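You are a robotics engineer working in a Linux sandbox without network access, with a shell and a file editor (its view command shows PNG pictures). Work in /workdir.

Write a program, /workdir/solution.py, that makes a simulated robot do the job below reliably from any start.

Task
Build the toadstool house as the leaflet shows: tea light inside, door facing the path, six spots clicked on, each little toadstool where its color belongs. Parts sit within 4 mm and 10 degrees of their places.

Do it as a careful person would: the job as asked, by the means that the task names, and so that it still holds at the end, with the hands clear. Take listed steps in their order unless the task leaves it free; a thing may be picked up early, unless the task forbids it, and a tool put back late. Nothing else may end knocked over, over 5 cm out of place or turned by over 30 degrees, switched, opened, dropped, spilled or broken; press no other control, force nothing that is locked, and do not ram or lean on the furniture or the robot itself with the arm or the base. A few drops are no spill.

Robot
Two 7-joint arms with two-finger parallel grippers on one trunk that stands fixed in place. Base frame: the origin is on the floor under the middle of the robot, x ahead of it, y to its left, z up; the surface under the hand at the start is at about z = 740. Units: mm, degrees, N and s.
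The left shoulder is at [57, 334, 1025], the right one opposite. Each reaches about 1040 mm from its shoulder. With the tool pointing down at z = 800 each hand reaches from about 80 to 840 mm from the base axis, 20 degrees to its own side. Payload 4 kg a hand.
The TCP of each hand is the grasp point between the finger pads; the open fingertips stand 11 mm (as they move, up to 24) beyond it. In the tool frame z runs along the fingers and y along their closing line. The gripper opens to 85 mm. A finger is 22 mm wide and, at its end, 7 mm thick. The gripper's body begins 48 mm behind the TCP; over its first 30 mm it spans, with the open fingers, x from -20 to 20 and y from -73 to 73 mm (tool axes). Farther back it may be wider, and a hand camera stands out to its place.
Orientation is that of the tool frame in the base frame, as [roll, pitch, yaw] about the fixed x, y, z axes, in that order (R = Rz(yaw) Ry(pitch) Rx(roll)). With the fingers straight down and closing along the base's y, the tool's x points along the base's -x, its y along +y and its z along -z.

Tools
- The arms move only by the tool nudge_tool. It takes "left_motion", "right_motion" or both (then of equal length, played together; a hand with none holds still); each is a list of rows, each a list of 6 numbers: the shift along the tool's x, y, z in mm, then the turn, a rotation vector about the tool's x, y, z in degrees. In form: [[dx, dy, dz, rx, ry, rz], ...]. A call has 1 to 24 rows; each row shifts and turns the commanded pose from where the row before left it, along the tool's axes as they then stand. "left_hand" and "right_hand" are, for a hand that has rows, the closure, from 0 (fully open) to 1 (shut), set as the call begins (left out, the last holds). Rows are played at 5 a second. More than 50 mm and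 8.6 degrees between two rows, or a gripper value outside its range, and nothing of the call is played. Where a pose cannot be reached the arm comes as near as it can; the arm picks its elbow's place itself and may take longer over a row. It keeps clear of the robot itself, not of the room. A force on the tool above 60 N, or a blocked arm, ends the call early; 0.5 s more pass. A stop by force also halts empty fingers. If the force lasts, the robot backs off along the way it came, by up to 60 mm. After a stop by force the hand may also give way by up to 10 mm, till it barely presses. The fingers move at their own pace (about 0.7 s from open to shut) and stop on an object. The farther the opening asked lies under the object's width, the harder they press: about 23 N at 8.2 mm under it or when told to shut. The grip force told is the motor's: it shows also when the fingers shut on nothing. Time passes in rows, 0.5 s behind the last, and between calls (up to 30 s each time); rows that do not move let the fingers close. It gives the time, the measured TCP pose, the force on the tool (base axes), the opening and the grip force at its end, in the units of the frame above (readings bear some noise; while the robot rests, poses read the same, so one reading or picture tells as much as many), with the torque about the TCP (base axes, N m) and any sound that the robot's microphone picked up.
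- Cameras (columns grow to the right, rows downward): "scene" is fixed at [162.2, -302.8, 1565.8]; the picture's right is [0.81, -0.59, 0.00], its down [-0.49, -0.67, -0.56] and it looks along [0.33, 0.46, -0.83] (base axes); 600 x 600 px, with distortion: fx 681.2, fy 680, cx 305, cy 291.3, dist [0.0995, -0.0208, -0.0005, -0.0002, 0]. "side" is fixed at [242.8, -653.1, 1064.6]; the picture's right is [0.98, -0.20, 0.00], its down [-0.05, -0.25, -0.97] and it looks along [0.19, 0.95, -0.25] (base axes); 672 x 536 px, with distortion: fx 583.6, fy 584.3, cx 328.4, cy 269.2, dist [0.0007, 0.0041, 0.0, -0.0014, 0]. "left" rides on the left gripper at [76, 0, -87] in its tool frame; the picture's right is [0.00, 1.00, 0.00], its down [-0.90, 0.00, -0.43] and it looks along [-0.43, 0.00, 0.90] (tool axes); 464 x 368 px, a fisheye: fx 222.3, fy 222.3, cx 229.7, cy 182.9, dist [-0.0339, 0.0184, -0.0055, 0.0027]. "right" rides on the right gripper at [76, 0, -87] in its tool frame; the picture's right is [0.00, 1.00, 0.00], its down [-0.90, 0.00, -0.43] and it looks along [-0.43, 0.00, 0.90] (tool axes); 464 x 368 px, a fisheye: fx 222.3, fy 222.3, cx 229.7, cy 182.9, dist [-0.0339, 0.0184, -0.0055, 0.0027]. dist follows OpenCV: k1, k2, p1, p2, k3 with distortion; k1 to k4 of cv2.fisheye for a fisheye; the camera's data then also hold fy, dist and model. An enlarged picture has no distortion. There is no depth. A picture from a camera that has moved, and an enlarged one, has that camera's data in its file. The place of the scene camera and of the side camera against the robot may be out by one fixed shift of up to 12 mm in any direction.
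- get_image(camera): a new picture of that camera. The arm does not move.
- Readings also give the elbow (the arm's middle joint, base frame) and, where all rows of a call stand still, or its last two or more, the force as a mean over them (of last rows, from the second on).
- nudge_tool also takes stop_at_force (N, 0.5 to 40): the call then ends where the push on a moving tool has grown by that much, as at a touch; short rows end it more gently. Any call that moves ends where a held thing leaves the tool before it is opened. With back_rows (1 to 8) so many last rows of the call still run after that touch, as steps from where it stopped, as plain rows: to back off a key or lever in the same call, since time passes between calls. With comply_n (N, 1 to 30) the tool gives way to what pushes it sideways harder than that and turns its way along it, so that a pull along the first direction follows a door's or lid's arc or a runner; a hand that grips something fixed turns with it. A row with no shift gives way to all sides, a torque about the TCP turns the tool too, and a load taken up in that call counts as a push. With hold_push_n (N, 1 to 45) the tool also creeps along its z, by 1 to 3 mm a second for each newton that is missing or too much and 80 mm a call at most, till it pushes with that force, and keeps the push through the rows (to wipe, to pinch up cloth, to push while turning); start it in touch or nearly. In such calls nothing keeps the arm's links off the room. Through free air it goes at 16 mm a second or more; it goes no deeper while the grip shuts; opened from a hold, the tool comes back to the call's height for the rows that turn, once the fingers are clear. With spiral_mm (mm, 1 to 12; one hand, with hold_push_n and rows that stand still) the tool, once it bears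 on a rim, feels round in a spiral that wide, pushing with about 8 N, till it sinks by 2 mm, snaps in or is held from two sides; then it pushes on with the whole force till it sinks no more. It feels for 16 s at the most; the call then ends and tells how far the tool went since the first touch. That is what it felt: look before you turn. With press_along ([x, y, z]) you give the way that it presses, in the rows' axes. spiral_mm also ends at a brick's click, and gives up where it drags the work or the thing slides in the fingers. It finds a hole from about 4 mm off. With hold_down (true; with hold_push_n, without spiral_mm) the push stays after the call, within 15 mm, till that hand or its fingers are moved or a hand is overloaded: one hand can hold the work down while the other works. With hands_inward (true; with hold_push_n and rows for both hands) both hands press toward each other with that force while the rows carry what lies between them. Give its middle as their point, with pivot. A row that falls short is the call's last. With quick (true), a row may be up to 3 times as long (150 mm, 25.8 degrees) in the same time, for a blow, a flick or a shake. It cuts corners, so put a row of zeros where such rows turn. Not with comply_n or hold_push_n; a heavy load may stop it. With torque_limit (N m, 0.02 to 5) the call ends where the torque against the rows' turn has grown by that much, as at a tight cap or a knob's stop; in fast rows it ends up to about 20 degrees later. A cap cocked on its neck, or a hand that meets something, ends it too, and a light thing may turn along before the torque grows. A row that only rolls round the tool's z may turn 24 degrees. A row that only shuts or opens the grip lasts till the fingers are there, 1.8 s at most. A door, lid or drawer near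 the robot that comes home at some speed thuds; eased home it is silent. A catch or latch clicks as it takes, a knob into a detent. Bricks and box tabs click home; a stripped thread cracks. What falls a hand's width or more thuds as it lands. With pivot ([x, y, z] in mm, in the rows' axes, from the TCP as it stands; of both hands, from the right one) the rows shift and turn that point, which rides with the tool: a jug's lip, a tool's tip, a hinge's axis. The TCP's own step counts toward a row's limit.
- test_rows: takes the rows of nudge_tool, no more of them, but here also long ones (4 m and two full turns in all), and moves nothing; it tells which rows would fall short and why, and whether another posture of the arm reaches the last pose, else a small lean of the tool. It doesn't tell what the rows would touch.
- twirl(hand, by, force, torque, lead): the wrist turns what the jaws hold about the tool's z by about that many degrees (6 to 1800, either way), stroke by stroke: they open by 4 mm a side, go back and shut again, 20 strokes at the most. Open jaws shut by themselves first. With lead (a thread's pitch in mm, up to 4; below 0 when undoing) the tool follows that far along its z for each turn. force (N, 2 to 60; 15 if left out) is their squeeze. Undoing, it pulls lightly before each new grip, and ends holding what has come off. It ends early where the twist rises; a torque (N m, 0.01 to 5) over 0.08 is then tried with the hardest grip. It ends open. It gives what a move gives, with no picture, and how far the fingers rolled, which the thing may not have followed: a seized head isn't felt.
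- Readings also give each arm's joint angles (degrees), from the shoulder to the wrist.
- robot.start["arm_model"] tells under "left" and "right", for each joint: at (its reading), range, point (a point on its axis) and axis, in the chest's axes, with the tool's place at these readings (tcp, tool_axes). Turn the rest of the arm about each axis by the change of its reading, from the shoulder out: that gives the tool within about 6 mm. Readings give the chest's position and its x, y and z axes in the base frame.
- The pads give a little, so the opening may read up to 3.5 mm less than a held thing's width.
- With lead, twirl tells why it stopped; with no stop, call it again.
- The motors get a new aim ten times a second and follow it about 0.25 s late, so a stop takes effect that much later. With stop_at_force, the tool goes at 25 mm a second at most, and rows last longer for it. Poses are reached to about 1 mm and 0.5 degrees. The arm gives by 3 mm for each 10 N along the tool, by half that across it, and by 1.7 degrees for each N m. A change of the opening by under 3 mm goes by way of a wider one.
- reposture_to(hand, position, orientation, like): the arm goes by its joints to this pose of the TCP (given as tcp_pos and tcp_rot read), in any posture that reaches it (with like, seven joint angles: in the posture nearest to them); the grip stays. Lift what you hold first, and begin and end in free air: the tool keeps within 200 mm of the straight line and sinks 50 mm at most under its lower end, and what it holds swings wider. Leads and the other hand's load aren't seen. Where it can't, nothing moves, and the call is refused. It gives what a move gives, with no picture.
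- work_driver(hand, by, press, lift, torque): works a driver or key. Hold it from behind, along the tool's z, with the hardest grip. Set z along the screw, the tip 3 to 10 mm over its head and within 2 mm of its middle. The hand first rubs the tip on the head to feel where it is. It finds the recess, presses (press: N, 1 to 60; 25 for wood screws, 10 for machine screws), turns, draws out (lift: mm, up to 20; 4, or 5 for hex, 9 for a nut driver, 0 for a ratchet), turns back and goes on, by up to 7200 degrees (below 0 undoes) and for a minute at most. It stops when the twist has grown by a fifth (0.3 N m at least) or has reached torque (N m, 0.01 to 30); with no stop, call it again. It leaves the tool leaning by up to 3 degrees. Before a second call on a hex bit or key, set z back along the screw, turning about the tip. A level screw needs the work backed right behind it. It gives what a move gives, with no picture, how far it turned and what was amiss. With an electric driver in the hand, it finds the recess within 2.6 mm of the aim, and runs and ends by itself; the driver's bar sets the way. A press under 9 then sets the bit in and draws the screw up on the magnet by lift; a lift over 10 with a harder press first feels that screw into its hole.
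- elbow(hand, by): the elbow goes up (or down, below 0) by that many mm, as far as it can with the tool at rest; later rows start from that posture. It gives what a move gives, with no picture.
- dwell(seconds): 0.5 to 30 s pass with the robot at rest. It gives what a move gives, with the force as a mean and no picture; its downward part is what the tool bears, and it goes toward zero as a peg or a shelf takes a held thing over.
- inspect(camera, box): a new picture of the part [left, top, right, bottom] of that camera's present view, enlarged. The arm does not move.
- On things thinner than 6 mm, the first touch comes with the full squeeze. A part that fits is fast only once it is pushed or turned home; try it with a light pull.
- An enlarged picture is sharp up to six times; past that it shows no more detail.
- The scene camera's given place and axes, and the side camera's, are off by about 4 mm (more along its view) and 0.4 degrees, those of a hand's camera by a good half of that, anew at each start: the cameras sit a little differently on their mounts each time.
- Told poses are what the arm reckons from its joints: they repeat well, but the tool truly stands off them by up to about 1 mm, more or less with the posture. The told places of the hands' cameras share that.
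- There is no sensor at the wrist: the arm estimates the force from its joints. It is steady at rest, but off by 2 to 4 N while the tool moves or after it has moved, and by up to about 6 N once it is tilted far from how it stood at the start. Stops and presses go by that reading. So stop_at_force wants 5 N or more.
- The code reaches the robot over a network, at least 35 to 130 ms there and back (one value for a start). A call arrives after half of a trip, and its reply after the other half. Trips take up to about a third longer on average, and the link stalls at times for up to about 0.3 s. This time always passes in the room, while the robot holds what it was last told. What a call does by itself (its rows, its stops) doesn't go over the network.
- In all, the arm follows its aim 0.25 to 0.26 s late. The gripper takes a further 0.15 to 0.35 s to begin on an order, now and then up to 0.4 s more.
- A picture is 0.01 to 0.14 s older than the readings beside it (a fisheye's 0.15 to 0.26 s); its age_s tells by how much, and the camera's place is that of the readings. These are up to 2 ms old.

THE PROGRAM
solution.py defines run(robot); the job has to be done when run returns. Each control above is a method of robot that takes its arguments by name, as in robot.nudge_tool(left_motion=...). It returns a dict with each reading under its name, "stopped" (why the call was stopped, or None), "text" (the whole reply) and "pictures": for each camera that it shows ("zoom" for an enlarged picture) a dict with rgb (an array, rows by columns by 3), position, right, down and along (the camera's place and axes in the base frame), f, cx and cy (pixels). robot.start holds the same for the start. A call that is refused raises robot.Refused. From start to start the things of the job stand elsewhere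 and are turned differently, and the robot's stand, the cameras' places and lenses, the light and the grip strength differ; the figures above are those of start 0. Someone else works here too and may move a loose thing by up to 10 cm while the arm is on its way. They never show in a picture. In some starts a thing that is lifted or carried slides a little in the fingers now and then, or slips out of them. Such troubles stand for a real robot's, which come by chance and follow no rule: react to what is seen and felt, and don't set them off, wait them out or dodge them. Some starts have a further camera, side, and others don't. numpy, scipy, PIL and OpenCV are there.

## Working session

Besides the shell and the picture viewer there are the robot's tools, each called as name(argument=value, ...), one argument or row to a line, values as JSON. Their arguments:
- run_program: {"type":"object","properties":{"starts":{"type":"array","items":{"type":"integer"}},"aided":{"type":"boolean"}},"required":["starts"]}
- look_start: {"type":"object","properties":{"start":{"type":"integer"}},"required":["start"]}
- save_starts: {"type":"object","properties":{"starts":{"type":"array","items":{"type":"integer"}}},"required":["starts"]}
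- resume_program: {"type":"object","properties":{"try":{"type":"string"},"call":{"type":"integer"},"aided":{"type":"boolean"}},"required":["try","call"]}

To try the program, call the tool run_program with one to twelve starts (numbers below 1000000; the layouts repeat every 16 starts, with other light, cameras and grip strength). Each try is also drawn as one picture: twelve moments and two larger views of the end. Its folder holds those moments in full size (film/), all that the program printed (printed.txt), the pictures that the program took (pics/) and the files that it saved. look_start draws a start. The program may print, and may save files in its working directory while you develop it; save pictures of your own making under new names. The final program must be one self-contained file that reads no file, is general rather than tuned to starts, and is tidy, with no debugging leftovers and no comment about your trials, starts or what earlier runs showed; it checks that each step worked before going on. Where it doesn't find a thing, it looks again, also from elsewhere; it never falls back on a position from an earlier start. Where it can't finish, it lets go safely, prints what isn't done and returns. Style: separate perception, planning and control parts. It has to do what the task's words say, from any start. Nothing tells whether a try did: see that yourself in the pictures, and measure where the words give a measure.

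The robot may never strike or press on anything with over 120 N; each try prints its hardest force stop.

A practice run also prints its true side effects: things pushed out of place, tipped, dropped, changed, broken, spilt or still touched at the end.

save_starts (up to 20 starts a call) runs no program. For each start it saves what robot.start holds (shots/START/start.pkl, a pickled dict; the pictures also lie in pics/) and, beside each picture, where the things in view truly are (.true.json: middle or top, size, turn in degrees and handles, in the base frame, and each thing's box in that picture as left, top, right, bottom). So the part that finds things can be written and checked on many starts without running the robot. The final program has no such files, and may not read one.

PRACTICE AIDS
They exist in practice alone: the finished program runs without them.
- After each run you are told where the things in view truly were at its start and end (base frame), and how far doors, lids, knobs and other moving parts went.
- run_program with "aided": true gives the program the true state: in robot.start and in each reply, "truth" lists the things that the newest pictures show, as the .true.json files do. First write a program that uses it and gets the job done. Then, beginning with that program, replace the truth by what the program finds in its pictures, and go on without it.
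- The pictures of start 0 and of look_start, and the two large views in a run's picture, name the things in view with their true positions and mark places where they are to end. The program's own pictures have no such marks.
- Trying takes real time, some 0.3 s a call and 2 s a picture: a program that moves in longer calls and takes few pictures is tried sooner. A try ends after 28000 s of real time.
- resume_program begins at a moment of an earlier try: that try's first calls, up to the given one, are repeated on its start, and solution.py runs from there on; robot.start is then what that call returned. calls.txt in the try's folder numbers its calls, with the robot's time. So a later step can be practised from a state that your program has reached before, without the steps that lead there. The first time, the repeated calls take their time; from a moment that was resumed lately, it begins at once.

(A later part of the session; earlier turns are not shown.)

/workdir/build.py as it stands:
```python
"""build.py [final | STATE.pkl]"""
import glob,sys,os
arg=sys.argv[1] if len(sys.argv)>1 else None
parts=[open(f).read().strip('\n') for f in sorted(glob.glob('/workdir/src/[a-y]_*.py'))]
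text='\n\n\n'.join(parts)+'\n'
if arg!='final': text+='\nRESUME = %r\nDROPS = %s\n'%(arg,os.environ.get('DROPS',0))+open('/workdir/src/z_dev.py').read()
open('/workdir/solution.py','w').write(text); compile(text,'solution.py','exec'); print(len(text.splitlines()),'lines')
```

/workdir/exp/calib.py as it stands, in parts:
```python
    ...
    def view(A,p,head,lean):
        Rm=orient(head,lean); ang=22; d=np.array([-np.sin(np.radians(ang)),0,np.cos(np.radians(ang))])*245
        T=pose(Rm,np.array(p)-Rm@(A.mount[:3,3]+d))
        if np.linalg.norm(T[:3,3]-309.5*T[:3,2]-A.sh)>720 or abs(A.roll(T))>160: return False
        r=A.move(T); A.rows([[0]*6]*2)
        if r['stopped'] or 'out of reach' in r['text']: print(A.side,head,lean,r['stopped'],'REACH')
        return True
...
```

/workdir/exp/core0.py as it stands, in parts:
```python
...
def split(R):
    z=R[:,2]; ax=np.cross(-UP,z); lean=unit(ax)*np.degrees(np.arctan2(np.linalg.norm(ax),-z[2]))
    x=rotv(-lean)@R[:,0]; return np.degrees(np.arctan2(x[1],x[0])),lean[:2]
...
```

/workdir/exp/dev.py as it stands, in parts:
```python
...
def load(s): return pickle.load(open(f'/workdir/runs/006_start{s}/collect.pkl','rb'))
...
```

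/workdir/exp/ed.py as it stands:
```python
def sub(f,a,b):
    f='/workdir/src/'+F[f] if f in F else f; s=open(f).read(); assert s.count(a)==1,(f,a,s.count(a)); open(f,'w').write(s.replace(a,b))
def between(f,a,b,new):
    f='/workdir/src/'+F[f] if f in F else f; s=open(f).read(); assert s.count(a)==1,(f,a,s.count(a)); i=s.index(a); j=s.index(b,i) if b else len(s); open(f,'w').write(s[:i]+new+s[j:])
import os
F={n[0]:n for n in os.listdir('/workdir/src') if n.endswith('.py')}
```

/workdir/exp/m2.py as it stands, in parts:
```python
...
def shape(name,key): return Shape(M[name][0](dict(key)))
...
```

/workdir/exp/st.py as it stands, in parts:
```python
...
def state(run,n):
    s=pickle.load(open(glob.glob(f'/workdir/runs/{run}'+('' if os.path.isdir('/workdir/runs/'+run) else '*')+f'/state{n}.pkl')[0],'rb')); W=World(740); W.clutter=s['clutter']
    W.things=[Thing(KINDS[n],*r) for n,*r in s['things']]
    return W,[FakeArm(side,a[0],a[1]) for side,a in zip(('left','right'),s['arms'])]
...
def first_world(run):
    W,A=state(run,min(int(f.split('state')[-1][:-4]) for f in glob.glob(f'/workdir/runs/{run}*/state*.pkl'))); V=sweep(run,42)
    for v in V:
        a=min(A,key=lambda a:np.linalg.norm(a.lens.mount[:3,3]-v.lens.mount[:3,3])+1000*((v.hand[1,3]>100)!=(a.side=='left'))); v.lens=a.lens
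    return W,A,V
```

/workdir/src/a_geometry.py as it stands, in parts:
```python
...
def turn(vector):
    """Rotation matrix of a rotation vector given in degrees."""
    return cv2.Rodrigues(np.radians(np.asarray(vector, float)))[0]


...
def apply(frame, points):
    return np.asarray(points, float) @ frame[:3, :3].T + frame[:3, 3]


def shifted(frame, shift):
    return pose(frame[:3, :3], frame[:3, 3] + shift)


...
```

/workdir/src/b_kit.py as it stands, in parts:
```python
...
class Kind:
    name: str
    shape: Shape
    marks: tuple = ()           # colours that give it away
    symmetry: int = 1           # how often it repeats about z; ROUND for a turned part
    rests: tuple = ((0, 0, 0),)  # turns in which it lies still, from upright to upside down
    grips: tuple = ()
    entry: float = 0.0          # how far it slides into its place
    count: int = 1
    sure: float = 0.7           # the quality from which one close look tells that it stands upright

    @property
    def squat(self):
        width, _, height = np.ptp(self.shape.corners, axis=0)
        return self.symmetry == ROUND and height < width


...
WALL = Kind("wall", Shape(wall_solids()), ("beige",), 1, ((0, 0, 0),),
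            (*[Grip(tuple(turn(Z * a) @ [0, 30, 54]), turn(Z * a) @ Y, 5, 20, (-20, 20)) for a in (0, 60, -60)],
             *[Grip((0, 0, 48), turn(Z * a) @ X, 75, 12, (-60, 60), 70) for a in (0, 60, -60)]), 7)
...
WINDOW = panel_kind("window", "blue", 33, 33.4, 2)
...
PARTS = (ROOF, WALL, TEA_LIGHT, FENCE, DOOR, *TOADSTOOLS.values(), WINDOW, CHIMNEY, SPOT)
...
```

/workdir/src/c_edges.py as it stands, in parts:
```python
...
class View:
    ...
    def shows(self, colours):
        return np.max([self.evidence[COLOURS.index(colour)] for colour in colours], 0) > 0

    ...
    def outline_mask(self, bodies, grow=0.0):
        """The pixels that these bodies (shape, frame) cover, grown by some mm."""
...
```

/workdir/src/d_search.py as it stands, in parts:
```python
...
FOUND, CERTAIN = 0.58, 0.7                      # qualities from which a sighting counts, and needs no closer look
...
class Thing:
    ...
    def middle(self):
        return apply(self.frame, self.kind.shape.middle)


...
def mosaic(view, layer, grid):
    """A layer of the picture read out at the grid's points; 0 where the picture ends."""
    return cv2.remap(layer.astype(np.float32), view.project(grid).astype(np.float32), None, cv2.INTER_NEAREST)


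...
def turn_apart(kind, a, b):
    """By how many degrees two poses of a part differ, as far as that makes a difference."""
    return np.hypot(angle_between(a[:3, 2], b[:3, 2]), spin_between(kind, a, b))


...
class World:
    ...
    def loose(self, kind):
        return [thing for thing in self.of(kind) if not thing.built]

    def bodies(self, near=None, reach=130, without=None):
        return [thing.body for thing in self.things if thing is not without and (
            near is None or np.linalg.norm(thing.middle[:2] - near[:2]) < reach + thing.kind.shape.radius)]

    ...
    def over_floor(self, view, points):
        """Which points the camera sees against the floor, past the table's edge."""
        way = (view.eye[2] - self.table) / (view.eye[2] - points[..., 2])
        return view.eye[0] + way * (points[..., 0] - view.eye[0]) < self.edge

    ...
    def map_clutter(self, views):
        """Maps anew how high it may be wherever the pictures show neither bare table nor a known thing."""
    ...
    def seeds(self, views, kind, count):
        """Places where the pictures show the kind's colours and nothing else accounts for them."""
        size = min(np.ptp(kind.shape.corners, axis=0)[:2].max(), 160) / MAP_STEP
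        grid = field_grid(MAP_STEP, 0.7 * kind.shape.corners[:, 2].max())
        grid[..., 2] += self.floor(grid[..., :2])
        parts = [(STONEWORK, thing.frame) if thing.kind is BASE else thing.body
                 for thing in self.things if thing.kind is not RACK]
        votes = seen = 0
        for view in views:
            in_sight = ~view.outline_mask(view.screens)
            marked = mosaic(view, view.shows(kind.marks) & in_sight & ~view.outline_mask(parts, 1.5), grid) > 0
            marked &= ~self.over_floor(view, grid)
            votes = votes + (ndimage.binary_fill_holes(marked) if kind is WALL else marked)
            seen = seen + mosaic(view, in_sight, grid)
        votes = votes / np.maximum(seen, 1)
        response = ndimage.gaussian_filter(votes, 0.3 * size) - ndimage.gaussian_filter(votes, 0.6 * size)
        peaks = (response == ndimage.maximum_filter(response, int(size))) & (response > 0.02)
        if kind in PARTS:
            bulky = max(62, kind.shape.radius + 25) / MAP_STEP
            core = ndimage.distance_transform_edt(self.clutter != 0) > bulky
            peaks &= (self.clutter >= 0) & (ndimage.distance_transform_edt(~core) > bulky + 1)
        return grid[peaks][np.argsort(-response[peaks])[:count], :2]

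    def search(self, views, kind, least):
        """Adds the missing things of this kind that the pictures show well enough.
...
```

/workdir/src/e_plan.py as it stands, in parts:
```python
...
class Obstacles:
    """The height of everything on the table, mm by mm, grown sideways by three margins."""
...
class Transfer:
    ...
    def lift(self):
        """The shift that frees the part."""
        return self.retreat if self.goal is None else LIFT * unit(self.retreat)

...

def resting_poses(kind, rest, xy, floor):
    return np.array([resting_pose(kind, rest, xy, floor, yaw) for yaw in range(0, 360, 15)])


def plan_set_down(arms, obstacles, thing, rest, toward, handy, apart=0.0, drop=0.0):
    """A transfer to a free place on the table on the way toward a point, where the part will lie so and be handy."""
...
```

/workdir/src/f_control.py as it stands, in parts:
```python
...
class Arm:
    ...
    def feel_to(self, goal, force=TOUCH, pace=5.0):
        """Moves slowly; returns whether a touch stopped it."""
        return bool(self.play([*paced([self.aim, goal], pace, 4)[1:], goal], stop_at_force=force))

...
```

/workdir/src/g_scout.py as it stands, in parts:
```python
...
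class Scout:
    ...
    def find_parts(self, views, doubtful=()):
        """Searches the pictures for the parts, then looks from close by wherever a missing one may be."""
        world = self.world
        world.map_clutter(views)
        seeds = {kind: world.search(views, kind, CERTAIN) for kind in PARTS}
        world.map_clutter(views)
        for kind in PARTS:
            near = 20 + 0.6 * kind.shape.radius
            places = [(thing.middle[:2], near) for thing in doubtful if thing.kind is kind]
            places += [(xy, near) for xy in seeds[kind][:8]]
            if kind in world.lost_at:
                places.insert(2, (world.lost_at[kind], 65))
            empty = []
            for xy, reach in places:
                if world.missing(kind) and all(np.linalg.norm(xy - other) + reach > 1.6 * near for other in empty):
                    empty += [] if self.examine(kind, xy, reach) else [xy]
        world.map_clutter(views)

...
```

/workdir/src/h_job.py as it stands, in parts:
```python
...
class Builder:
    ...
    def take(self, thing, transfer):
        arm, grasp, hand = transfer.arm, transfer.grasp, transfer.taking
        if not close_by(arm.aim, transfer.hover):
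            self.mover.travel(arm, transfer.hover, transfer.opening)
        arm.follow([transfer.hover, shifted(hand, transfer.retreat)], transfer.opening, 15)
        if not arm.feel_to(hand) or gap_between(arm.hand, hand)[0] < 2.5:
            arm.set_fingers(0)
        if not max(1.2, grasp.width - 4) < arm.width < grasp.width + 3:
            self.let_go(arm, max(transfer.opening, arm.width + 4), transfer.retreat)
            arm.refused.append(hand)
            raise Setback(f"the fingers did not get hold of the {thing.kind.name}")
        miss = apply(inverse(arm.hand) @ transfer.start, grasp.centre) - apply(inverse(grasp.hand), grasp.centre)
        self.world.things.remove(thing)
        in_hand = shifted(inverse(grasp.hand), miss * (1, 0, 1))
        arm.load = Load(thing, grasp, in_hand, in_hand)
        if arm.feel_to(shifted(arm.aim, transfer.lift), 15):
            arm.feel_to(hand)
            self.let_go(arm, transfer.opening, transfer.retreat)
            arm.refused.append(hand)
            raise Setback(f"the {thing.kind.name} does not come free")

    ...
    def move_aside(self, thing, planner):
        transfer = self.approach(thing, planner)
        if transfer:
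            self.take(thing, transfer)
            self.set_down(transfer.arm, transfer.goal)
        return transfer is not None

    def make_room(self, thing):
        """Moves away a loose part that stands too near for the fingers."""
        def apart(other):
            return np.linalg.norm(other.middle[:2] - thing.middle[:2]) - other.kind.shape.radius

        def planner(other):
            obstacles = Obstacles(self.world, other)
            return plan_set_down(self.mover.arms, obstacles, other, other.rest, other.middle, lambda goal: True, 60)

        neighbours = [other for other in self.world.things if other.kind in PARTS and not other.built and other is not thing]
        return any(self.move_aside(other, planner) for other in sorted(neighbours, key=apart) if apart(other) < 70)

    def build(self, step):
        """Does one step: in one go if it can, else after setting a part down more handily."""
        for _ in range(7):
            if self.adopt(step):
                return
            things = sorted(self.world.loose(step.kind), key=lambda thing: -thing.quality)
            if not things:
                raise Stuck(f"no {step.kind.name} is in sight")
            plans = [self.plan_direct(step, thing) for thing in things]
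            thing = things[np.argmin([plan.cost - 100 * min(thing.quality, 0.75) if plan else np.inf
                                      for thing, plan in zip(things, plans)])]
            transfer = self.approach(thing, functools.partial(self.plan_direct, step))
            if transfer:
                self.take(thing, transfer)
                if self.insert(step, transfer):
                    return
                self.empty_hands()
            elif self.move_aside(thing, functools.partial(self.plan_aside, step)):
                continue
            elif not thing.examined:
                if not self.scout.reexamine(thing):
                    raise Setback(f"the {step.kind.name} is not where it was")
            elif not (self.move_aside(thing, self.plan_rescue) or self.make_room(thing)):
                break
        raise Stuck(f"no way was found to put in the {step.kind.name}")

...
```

View /tmp/o.png

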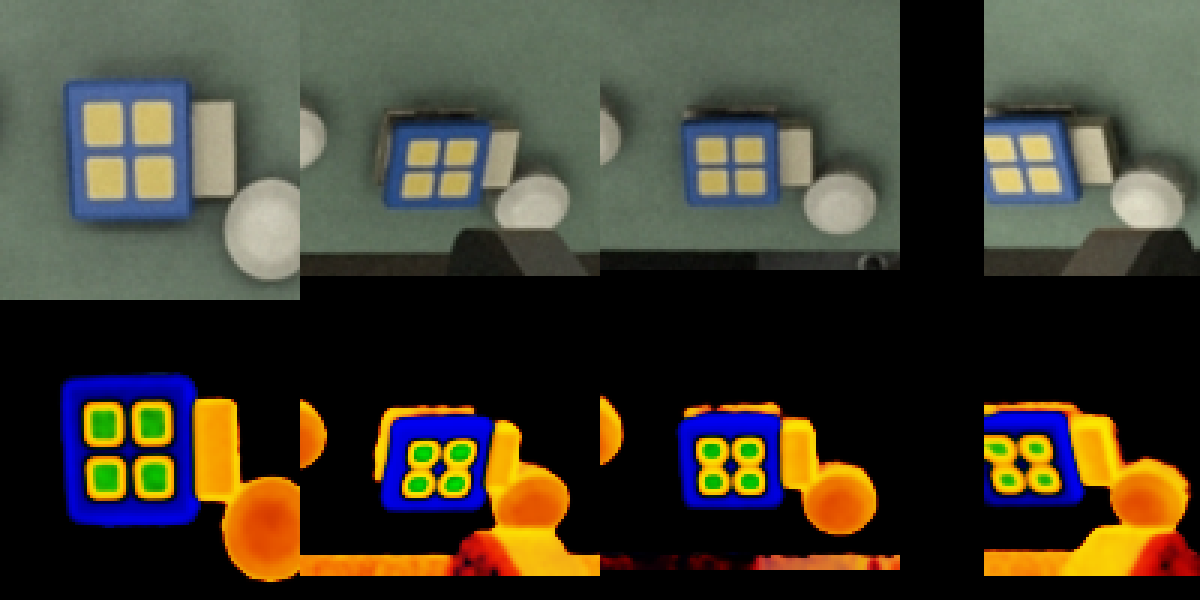

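```bash
cd /workdir; cat > /tmp/e.py <<'E'
exec(open('/workdir/exp/ed.py').read())
sub('d','''            in_sight = ~view.outline_mask(view.screens)
            marked = mosaic(view, view.shows(kind.marks) & in_sight & ~view.outline_mask(parts, 1.5), grid) > 0
            marked &= ~self.over_floor(view, grid)
            votes = votes + (ndimage.binary_fill_holes(marked) if kind is WALL else marked)
''','''            in_sight = ~view.outline_mask(view.screens)
            fresh = in_sight & ~view.outline_mask(parts, 1.5)
            for marks in {kind.marks, kind.marks[:1]}:
                marked = (mosaic(view, view.shows(marks) & fresh, grid) > 0) & ~self.over_floor(view, grid)
                votes = votes + (ndimage.binary_fill_holes(marked) if kind in (WALL, WINDOW) else marked)
''')
sub('b','''    marks: tuple = ()           # colours that give it away''','''    marks: tuple = ()           # colours that give it away, the most telling first''')
sub('g','''        seeds = {kind: world.search(views, kind, CERTAIN) for kind in PARTS}
        world.map_clutter(views)
        for kind in PARTS:
''','''        for kind in PARTS:
            world.search(views, kind, CERTAIN)
        world.map_clutter(views)
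        for kind in PARTS:
''')
sub('g','''            places += [(xy, near) for xy in seeds[kind][:8]]
''','''            places += [(xy, near) for xy in world.search(views, kind, CERTAIN)[:8]]
''')
E
python3 /tmp/e.py; python3 build.py; cat exp/fits.py | head -30
cat > exp/tier1.py <<'E'
"""tier1.py RUN.. : first-tier search on saved first sweeps against what the run found"""
exec(open('/workdir/exp/st.py').read())
for run in sys.argv[1:]:
    run=run.split('/')[-1]; W,A,V=first_world(run); old=[t for t in W.things if t.kind in PARTS]; W.things=[t for t in W.things if t.kind not in PARTS]
    t0=time.time(); W.map_clutter(V); [W.search(V,k,CERTAIN) for k in PARTS]; W.map_clutter(V); S={k:W.search(V,k,CERTAIN) for k in PARTS}; new=[t for t in W.things if t.kind in PARTS]
    m=lambda a,b: a.kind is b.kind and np.linalg.norm(a.middle-b.middle)<5 and turn_apart(a.kind,a.frame,b.frame)<15
    rank=lambda t: next((k for k,s in enumerate(S[t.kind]) if np.linalg.norm(s-t.middle[:2])<20),None)
    print(run,'%.0fs'%(time.time()-t0),len(new),'missed',[(t.kind.name,*map(int,t.middle[:2]),t.rest,'rank',rank(t)) for t in old if not any(m(t,o) for o in new)],'extra',[(t.kind.name,*map(int,t.middle[:2]),t.rest,round(float(t.quality),2)) for t in new if not any(m(t,o) for o in old)],{k.name:[tuple(map(int,x)) for x in s[:2]] for k,s in S.items() if s},flush=True)
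E
export OMP_NUM_THREADS=1
(python3 exp/tier1.py 018_start214 018_start208 018_start209 018_start211 018_start212 018_start213 > /tmp/t1a.txt 2>&1 &) ; timeout 560 python3 exp/tier1.py 018_start215 018_start217 018_start218 018_start220 018_start221 018_start223 > /tmp/t1b.txt 2>&1; cat /tmp/t1a.txt /tmp/t1b.txt
```

```text
2468 lines
"""fits.py RUN n n n ... : overlays of logged fits -> /tmp/o.png"""
exec(open('/workdir/exp/dev.py').read())
KINDS={k.name:k for k in (BASE,RACK,*PARTS)}
def body(b): return (KINDS[b[0]].shape if isinstance(b[0],str) else hand_shape(b[0]),b[1])
def unpack(v,lens=None):
    return View(dict(rgb=cv2.imdecode(v['png'],1),f=v['f'],cx=v['centre'][0],cy=v['centre'][1]),lens or Lens(v['mount'],v['table']),v['hand'],[body(b) for b in v['screens']])
def fits(run):
    out={}
    with open(glob.glob(f'/workdir/runs/{run}*/fits.pkl')[0],'rb') as f:
        while True:
            try: d=pickle.load(f)
            except EOFError: break
            d['views']=[unpack(v) for v in d['views']]; d['others']=[body(b) for b in d['others']]; d['shape']=KINDS[d['kind']].shape if d['kind'] else None; out[d['n']]=d
    return out
def draw(d,raw=False):
    v=d['views'][0]; sc=2; im=cv2.resize(v.rgb,None,fx=sc,fy=sc,interpolation=cv2.INTER_CUBIC)
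    if not raw:
        P=edge_samples(v,d['shape'],d['fit'],d['others'],1500)[0][::2]
        for p in v.project(apply(d['fit'],P)): cv2.circle(im,tuple(np.round(((p+.5)*sc-.5)*8).astype(int)),8,(0,255,255),-1,cv2.LINE_AA,3)
    cv2.putText(im,'%d %s %.2f'%(d['n'],d['ctx'],d['support']),(10,40),0,1.2,(255,255,0),2); return im
if __name__=='__main__' and len(sys.argv)>2 and sys.argv[0].endswith('fits.py'):
    F=fits(sys.argv[1]); ims=[draw(F[int(a.rstrip('r'))],a.endswith('r')) for a in sys.argv[2:]]
    mont(ims,'/tmp/o.png',min(len(ims),3) if len(ims)!=4 else 2,520 if len(ims)>4 or len(ims)==3 else 700)
018_start214 95s 16 missed [('door', 615, 29, 0, 'rank', 0)] extra [] {'door': [(613, 29), (550, -237)], 'window': [(436, -104), (613, 26)]}
018_start208 61s 18 missed [] extra [] {}
018_start209 76s 17 missed [('door', 563, 26, 0, 'rank', 0)] extra [] {'door': [(563, 25), (848, -354)]}
018_start211 60s 18 missed [] extra [] {}
018_start212 69s 18 missed [] extra [] {}
018_start213 76s 18 missed [] extra [] {}
018_start215 62s 18 missed [] extra [] {}
018_start217 75s 18 missed [] extra [] {}
018_start218 65s 18 missed [] extra [] {}
018_start220 66s 18 missed [] extra [] {}
018_start221 97s 17 missed [('door', 560, -2, 0, 'rank', 0)] extra [] {'door': [(560, -2), (361, 520)]}
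018_start223 107s 17 missed [('door', 590, 3, 0, 'rank', 0)] extra [] {'door': [(590, 2), (834, 335)]}
```

```bash
cd /workdir; cat > /tmp/e.py <<'E'
exec(open('/workdir/exp/ed.py').read())
sub('e','''def resting_poses(kind, rest, xy, floor):''','''def way_out(world, thing, lift):
    """The shifts that free a part: first from under any loose part that overhangs it, then the lift."""
    skin = apply(thing.frame, thing.kind.shape.skin[::5])
    points = np.vstack([np.zeros(3), *[apply(other.frame, other.kind.shape.skin) for other in world.neighbours(thing)]])
    overhead = cKDTree(points[points[:, 2] > skin[:, 2].max(), :2])
    for way in range(0, 14, 2):
        shifts = [way * turn(Z * heading) @ X for heading in range(0, 360, 30)]
        gaps = [overhead.query((skin + shift)[:, :2])[0].min() for shift in shifts]
        if max(gaps) > 3.5:
            return [shifts[np.argmax(gaps)] + 2 * Z, lift] if way else [lift]
    return [lift]


def resting_poses(kind, rest, xy, floor):''')
sub('d','''    def bodies(self, near=None''','''    def neighbours(self, thing):
        """The loose parts that may be in the way of a hand at this one, the nearest first."""
        def apart(other):
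            return np.linalg.norm(other.middle[:2] - thing.middle[:2]) - other.kind.shape.radius

        parts = [other for kind in PARTS for other in self.loose(kind) if other is not thing]
        return [other for other in sorted(parts, key=apart) if apart(other) < 70]

    def bodies(self, near=None''')
between('h','''        def apart(other):
''','''    def build(self, step):''','''        def planner(other):
            obstacles = Obstacles(self.world, other)
            return plan_set_down(self.mover.arms, obstacles, other, other.rest, other.middle, lambda goal: True, 60)

        return any(self.move_aside(other, planner) for other in self.world.neighbours(thing))

''')
sub('h','''        if arm.feel_to(shifted(arm.aim, transfer.lift), 15):
''','''        if any(arm.feel_to(shifted(arm.aim, shift), 15) for shift in way_out(self.world, thing, transfer.lift)):
''')
E
python3 /tmp/e.py; python3 build.py
cat > /tmp/t.py <<'E'
exec(open('/workdir/exp/st.py').read())
for run in sorted(glob.glob('/workdir/runs/018_*'))+sorted(glob.glob('/workdir/runs/012_*'))+sorted(glob.glob('/workdir/runs/013_*')):
    run=run.split('/')[-1]
    W,A=state(run,min(int(f.split('state')[-1][:-4]) for f in glob.glob(f'/workdir/runs/{run}/state*.pkl')))
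    t0=time.time(); R=[(t.kind.name,t.middle.round(),w[0].round(1)) for t in W.things if t.kind in PARTS and len(w:=way_out(W,t,15*Z))>1]
    print(run,R,'%.1f'%(time.time()-t0))
E
OMP_NUM_THREADS=1 python3 /tmp/t.py
```

```text
2485 lines
018_start208 [] 0.5
018_start209 [] 0.3
018_start211 [] 0.2
018_start212 [] 0.2
018_start213 [('spot', array([ 396., -272.,  746.]), array([6.9, 4. , 2. ]))] 0.2
018_start214 [] 0.2
018_start215 [] 0.2
018_start217 [] 0.2
018_start218 [] 0.2
018_start220 [] 0.2
018_start221 [] 0.2
018_start223 [] 0.1
012_start10 [] 0.2
012_start11 [] 0.1
012_start4 [] 0.2
012_start5 [('spot', array([ 396., -272.,  746.]), array([6.9, 4. , 2. ]))] 0.2
012_start6 [] 0.2
012_start7 [] 0.1
012_start8 [] 0.1
012_start9 [] 0.1
013_start1 [] 0.3
013_start11 [] 0.2
013_start13 [] 0.2
013_start14 [] 0.1
013_start2 [] 0.2
013_start3 [] 0.2
013_start8 [] 0.2
013_start9 [] 0.2
```

```bash
cd /workdir; ls runs/018_start214/film runs/018_start214/pics | head -40; python3 -c "
from PIL import Image; print(Image.open('runs/018_start214/film.png').size)
import pickle; s=pickle.load(open('shots/0/start.pkl','rb')); print([k for k in s]); print(s['chest position'], s['chest axes'])"; ls shots; cat shots/2/pics/000_scene.true.json | head -c 1500
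```

```text
runs/018_start214/film:
00_0s.png
01_26s.png
02_53s.png
03_126s.png
04_196s.png
05_270s.png
06_358s.png
07_480s.png
08_629s.png
09_873s.png
10_1077s.png
11_1264s.png

runs/018_start214/pics:
000_left.json
000_left.png
000_right.json
000_right.png
000_scene.json
000_scene.png
000_side.json
000_side.png
001_left.json
001_left.png
002_right.json
002_right.png
009_zoom.json
009_zoom.png
011_zoom.json
011_zoom.png
014_zoom.json
014_zoom.png
016_zoom.json
016_zoom.png
018_zoom.json
018_zoom.png
021_zoom.json
021_zoom.png
023_zoom.json
(1280, 1000)
['stopped', 'text', 'clock', 'left_tcp_pos', 'left_tcp_rot', 'left_force', 'left_torque', 'left_width', 'left_grip_force', 'left_joint angles', 'left_elbow', 'right_tcp_pos', 'right_tcp_rot', 'right_force', 'right_torque', 'right_width', 'right_grip_force', 'right_joint angles', 'right_elbow', 'chest position', 'chest axes', 'pictures', 'arm_model']
[-0.2, 0.0, 1024.7] [[1.0, -0.0002, 0.0], [0.0002, 1.0, 0.0], [0.0, 0.0, 1.0]]
0
1
10
100
101
102
103
104
105
106
107
108
109
11
110
111
112
113
114
12
13
14
15
2
22
23
3
39
4
5
55
6
7
71
8
9
{"time_s": 0.0, "things": [{"name": "garden base", "centre": [558.0, 106.0, 751.0], "size": [240.0, 200.0, 23.0], "yaw": 89.0, "tilt": 0, "foot_top_z": [740.0, 763.0], "box": [139, 271, 320, 395]}, {"name": "battery tea light", "centre": [442.0, 406.0, 758.0], "size": [38.0, 38.0, 36.0], "yaw": 44.0, "tilt": 0, "foot_top_z": [740.0, 776.0], "box": [187, 499, 226, 541]}, {"name": "house wall", "centre": [429.0, 311.0, 771.0], "size": [75.0, 65.0, 62.0], "yaw": -4.0, "tilt": 0, "foot_top_z": [740.0, 802.0], "box": [224, 397, 286, 487]}, {"name": "door panel", "centre": [435.0, -61.0, 776.0], "size": [25.0, 12.0, 52.0], "yaw": -91.0, "tilt": 0, "foot_top_z": [750.0, 802.0], "box": [346, 246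, 359, 283]}, {"name": "window panel", "centre": [465.0, -252.0, 757.0], "size": [25.0, 12.0, 33.0], "yaw": 102.0, "tilt": 0, "foot_top_z": [740.0, 773.0], "box": [364, 205, 372, 227]}, {"name": "window panel", "centre": [664.0, -115.0, 757.0], "size": [25.0, 12.0, 33.0], "yaw": 22.0, "tilt": 0, "foot_top_z": [740.0, 773.0], "box": [226, 223, 241, 242]}, {"name": "toadstool roof", "centre": [611.0, 346.0, 768.0], "size": [122.0, 122.0, 56.0], "yaw": -52.0, "tilt": 0, "foot_top_z": [740.0, 796.0], "box": [43, 390, 155, 477]}, {"name": "chimney", "centre": [385.0, 114.0, 761.0], "size": [24.0, 24.0, 42.0], "yaw": -46.0, "tilt": 0, "foot_top_z": [740.0, 782.0], "box": [338, 332, 357, 363]}, {"name": "little toadstool", "centre": [344.0, -167.0, 763.0], "size": [31.0, 31.0, 46.0], "yaw": 96.0, "ti
```

View /workdir/runs/018_start214/film.png

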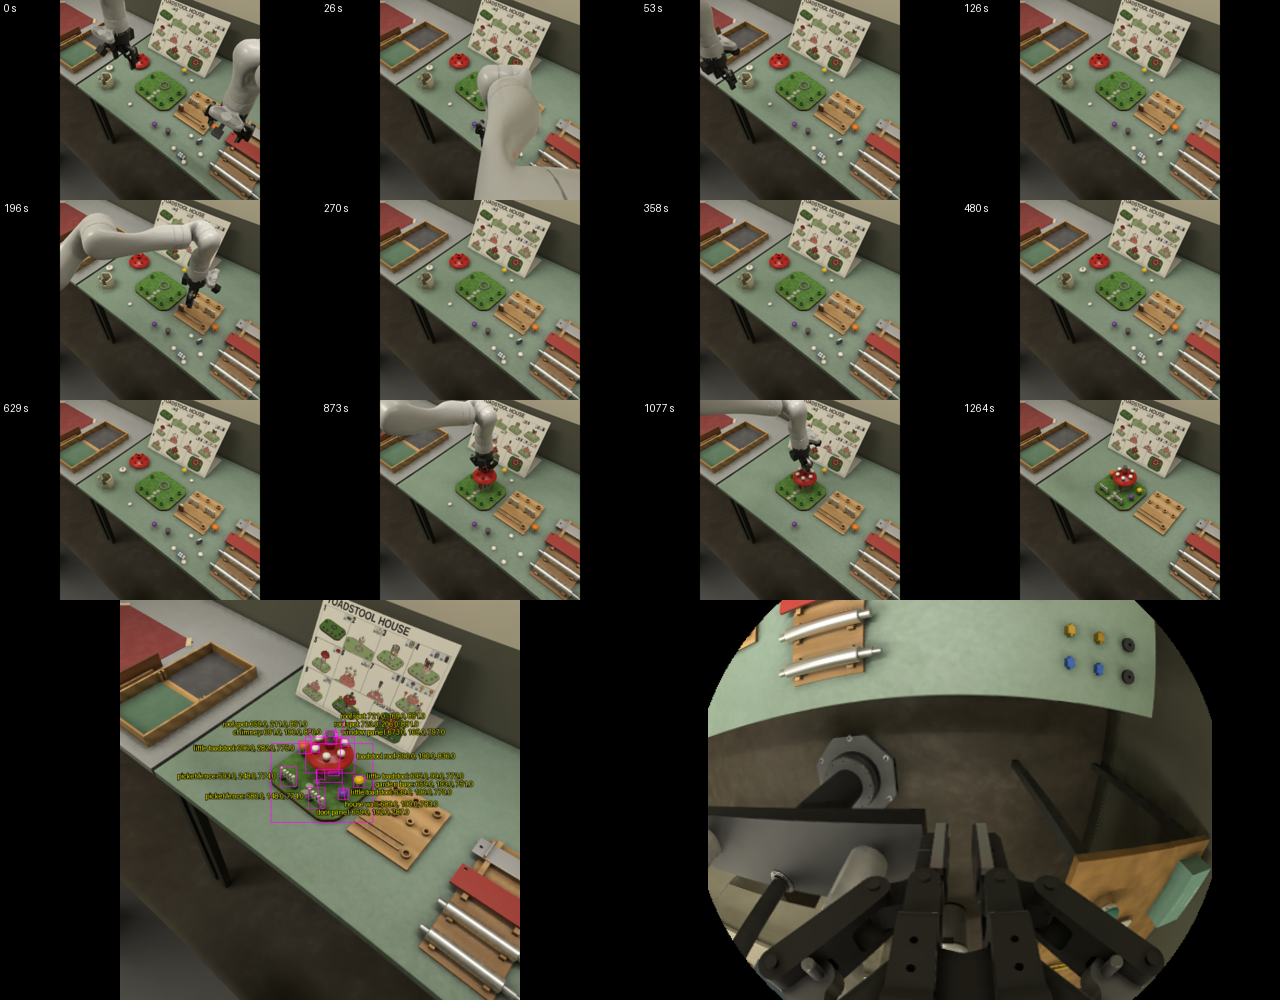

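```bash
cd /workdir; cat > /tmp/t.py <<'E'
import cv2,numpy as np,json
ims=[]
for s in range(16):
    im=cv2.imread(f'/workdir/shots/{s}/pics/000_scene.png'); im=cv2.resize(im,(400,400)); cv2.putText(im,str(s),(5,30),0,1,(0,255,255),2); ims.append(im)
cv2.imwrite('/tmp/o.png',np.vstack([np.hstack(ims[k:k+4]) for k in range(0,16,4)]))
E
python3 /tmp/t.py; ls runs/006_start0; sed -n 1,60p runs/006_start0/solution.py | head -80
```

```text
calls.txt
collect.pkl
film
film.png
pics
printed.txt
solution.py
import numpy as np, cv2
from scipy.spatial.transform import Rotation
UP=np.array([0.,0,1])
def unit(v): v=np.asarray(v,float); return v/max(np.linalg.norm(v),1e-12)
def rotv(v): return Rotation.from_rotvec(np.radians(v)).as_matrix()
def pose(R=None,p=(0,0,0)):
    T=np.eye(4)
    if R is not None: T[:3,:3]=R
    T[:3,3]=p; return T
def inv(T): return pose(T[:3,:3].T,-T[:3,:3].T@T[:3,3])
def apply(T,P): return np.asarray(P,float)@T[:3,:3].T+T[:3,3]
DOWN=np.diag([1.,-1,-1])
def orient(head,lean=(0,0)): return rotv([lean[0],lean[1],0])@rotv([0,0,head])@DOWN
def split(R):
    z=R[:,2]; ax=np.cross(-UP,z); lean=unit(ax)*np.degrees(np.arctan2(np.linalg.norm(ax),-z[2]))
    x=rotv(-lean)@R[:,0]; return np.degrees(np.arctan2(x[1],x[0])),lean[:2]
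def wrap(a): return (a+180)%360-180
class Arm:
    def __init__(s,robot,side,state):
        s.robot,s.side,s.state=robot,side,state
        s.sh=np.array([57,334 if side=='left' else -334,1025.]); s.sign=-1 if side=='left' else 1
        s.pic=robot.start['pictures'][side]
        s.mount=inv(s.T)@campose(s.pic)
    @property
    def T(s): return pose(Rotation.from_euler('xyz',s.state[s.side+'_tcp_rot'],degrees=True).as_matrix(),s.state[s.side+'_tcp_pos'])
    def get(s,k): return s.state[s.side+'_'+k]
    def roll(s,T):
        z=T[:3,2]; W=T[:3,3]-309.5*z; v=W-s.sh; d=min(np.linalg.norm(v),734); v=unit(v)
        a=(421**2-314**2+d*d)/(2*d); E=s.sh+a*v+np.sqrt(max(421**2-a*a,0))*unit(UP-v*v[2]); f=unit(W-E)
        o=unit(f-z*(f@z)); return np.degrees(np.arctan2(-np.cross(o,T[:3,0])@z,o@T[:3,0]))
    def path(s,T0,T1,mm=40,deg=8,k=0):
        h0,l0=split(T0[:3,:3]);h1,l1=split(T1[:3,:3]); dh=wrap(h1-h0)+360*k
        n=max(1,int(np.ceil(max(np.linalg.norm(T1[:3,3]-T0[:3,3])/mm,np.hypot(dh,1.2*np.linalg.norm(l1-l0))/deg))))
        return [pose(orient(h0+dh*t,l0+(l1-l0)*t),T0[:3,3]+(T1[:3,3]-T0[:3,3])*t) for t in np.linspace(0,1,n+1)]
    def move(s,T1,grip=None,mm=40,deg=8,**kw):
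        j7=s.sign*s.get('joint angles')[6]; best=None
        for k in (0,-1,1):
            P=s.path(s.T,T1,mm,deg,k); r=np.degrees(np.unwrap(np.radians([s.roll(T) for T in P])))
            r+=360*round((j7-r[0])/360)
            if best is None or abs(r[-1])<best[0]: best=(abs(r[-1]),P)
        P=best[1]; rows=[]
        for A,B in zip(P,P[1:]):
            D=inv(A)@B; rows.append([*D[:3,3],*Rotation.from_matrix(D[:3,:3]).as_rotvec(degrees=True)])
        for i in range(0,len(rows),24):
            r=s.rows(rows[i:i+24],grip,**kw)
            if r['stopped']: break
        return r
    def rows(s,rows,grip=None,**kw):
        a={s.side+'_motion':[[float(x) for x in q] for q in rows]}
        if grip is not None: a[s.side+'_hand']=float(grip)
        r=s.robot.nudge_tool(**a,**kw); s.state.update(r); return r
    def zoom(s,point,radius):
        C=s.T@s.mount; p=apply(inv(C),point); d=np.linalg.norm(p); th=np.arccos(p[2]/d)
        k=s.pic['dist']; td=th*(1+k[0]*th**2+k[1]*th**4+k[2]*th**6+k[3]*th**8)
        uv=unit(p[:2])*td*s.pic['f']+[s.pic['cx'],s.pic['cy']]; h=max(30,s.pic['f']*np.arctan(radius/d))
        H,W=s.pic['rgb'].shape[:2]
        box=[max(0,uv[0]-h),max(0,uv[1]-h),min(W,uv[0]+h),min(H,uv[1]+h)]
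        return s.robot.inspect(camera=s.side,box=[int(round(b)) for b in box])['pictures']['zoom']
def campose(p):
    R=np.c_[p['right'],p['down'],p['along']]; u,_,v=np.linalg.svd(R); return pose(u@v,p['position'])
```

View /tmp/o.png

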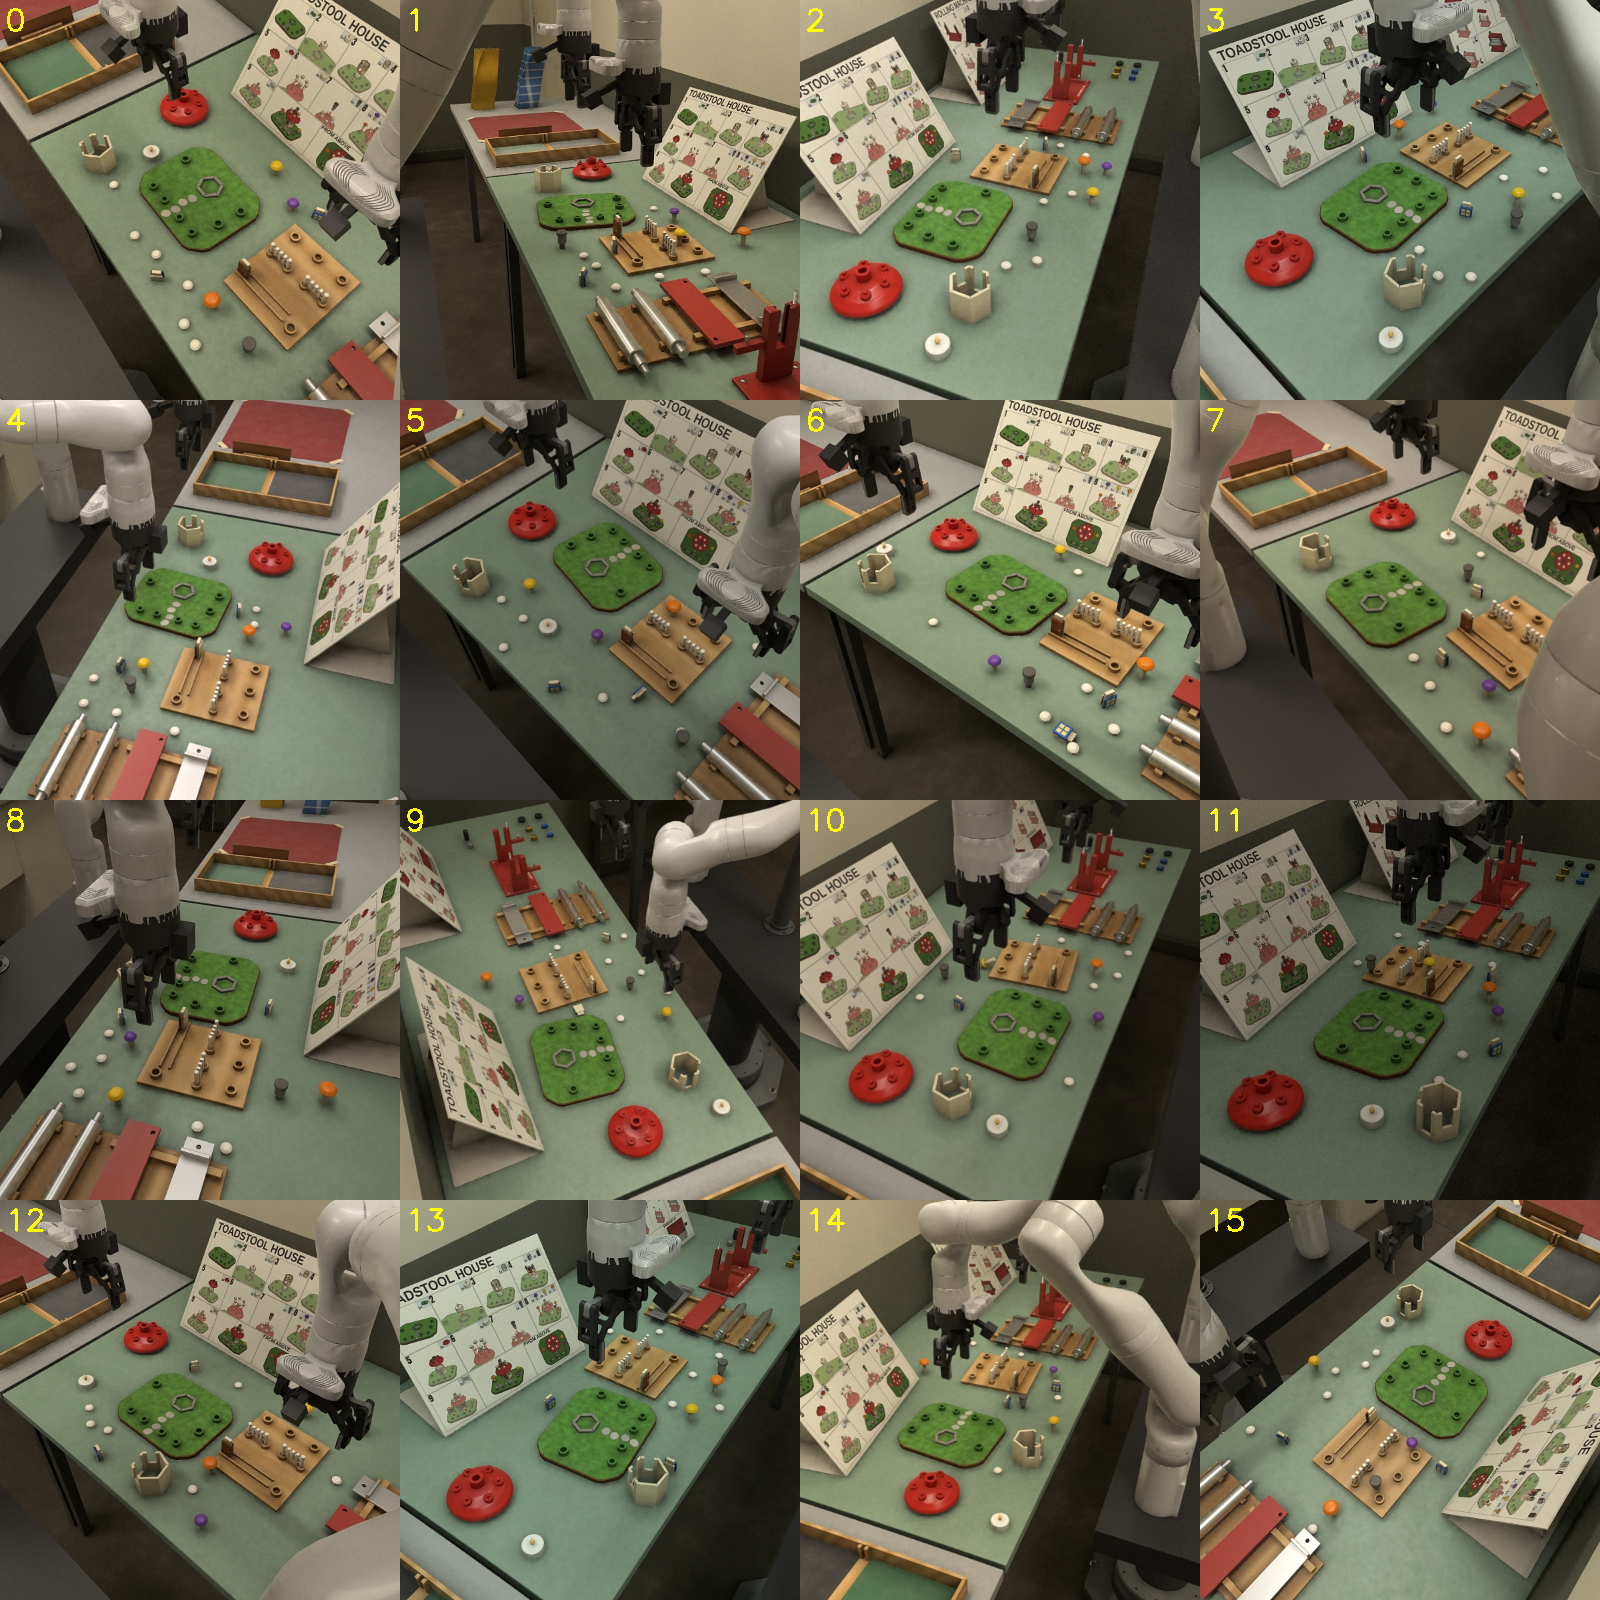

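```bash
cd /workdir; cat > /tmp/t.py <<'E'
import cv2,numpy as np,json
# hand-picked middles of the "from above" panel in the scene pictures (400-px scale)
P={0:(333,155),1:(318,202),2:(132,140),4:(322,225),5:(298,143),6:(287,135),7:(362,162),8:(325,212),9:(88,208),10:(122,140),11:(125,138),12:(280,160),13:(155,148),14:(90,175),15:(275,275),3:(180,100)}
ims=[]
for s in range(16):
    im=cv2.imread(f'/workdir/shots/{s}/pics/000_scene.png'); x,y=(int(v*1.5) for v in P[s]); im=np.pad(im,((50,50),(50,50),(0,0)))[y+12:y+88,x+12:x+88]
    im=cv2.resize(im,(380,380),interpolation=cv2.INTER_CUBIC); im=np.clip(im*(200/np.percentile(im,90)),0,255).astype(np.uint8); cv2.putText(im,str(s),(5,30),0,1,(255,0,0),2); ims.append(im)
cv2.imwrite('/tmp/o.png',np.vstack([np.hstack(ims[k:k+4]) for k in range(0,16,4)]))
E
python3 /tmp/t.py
```

```text
(no output)
```

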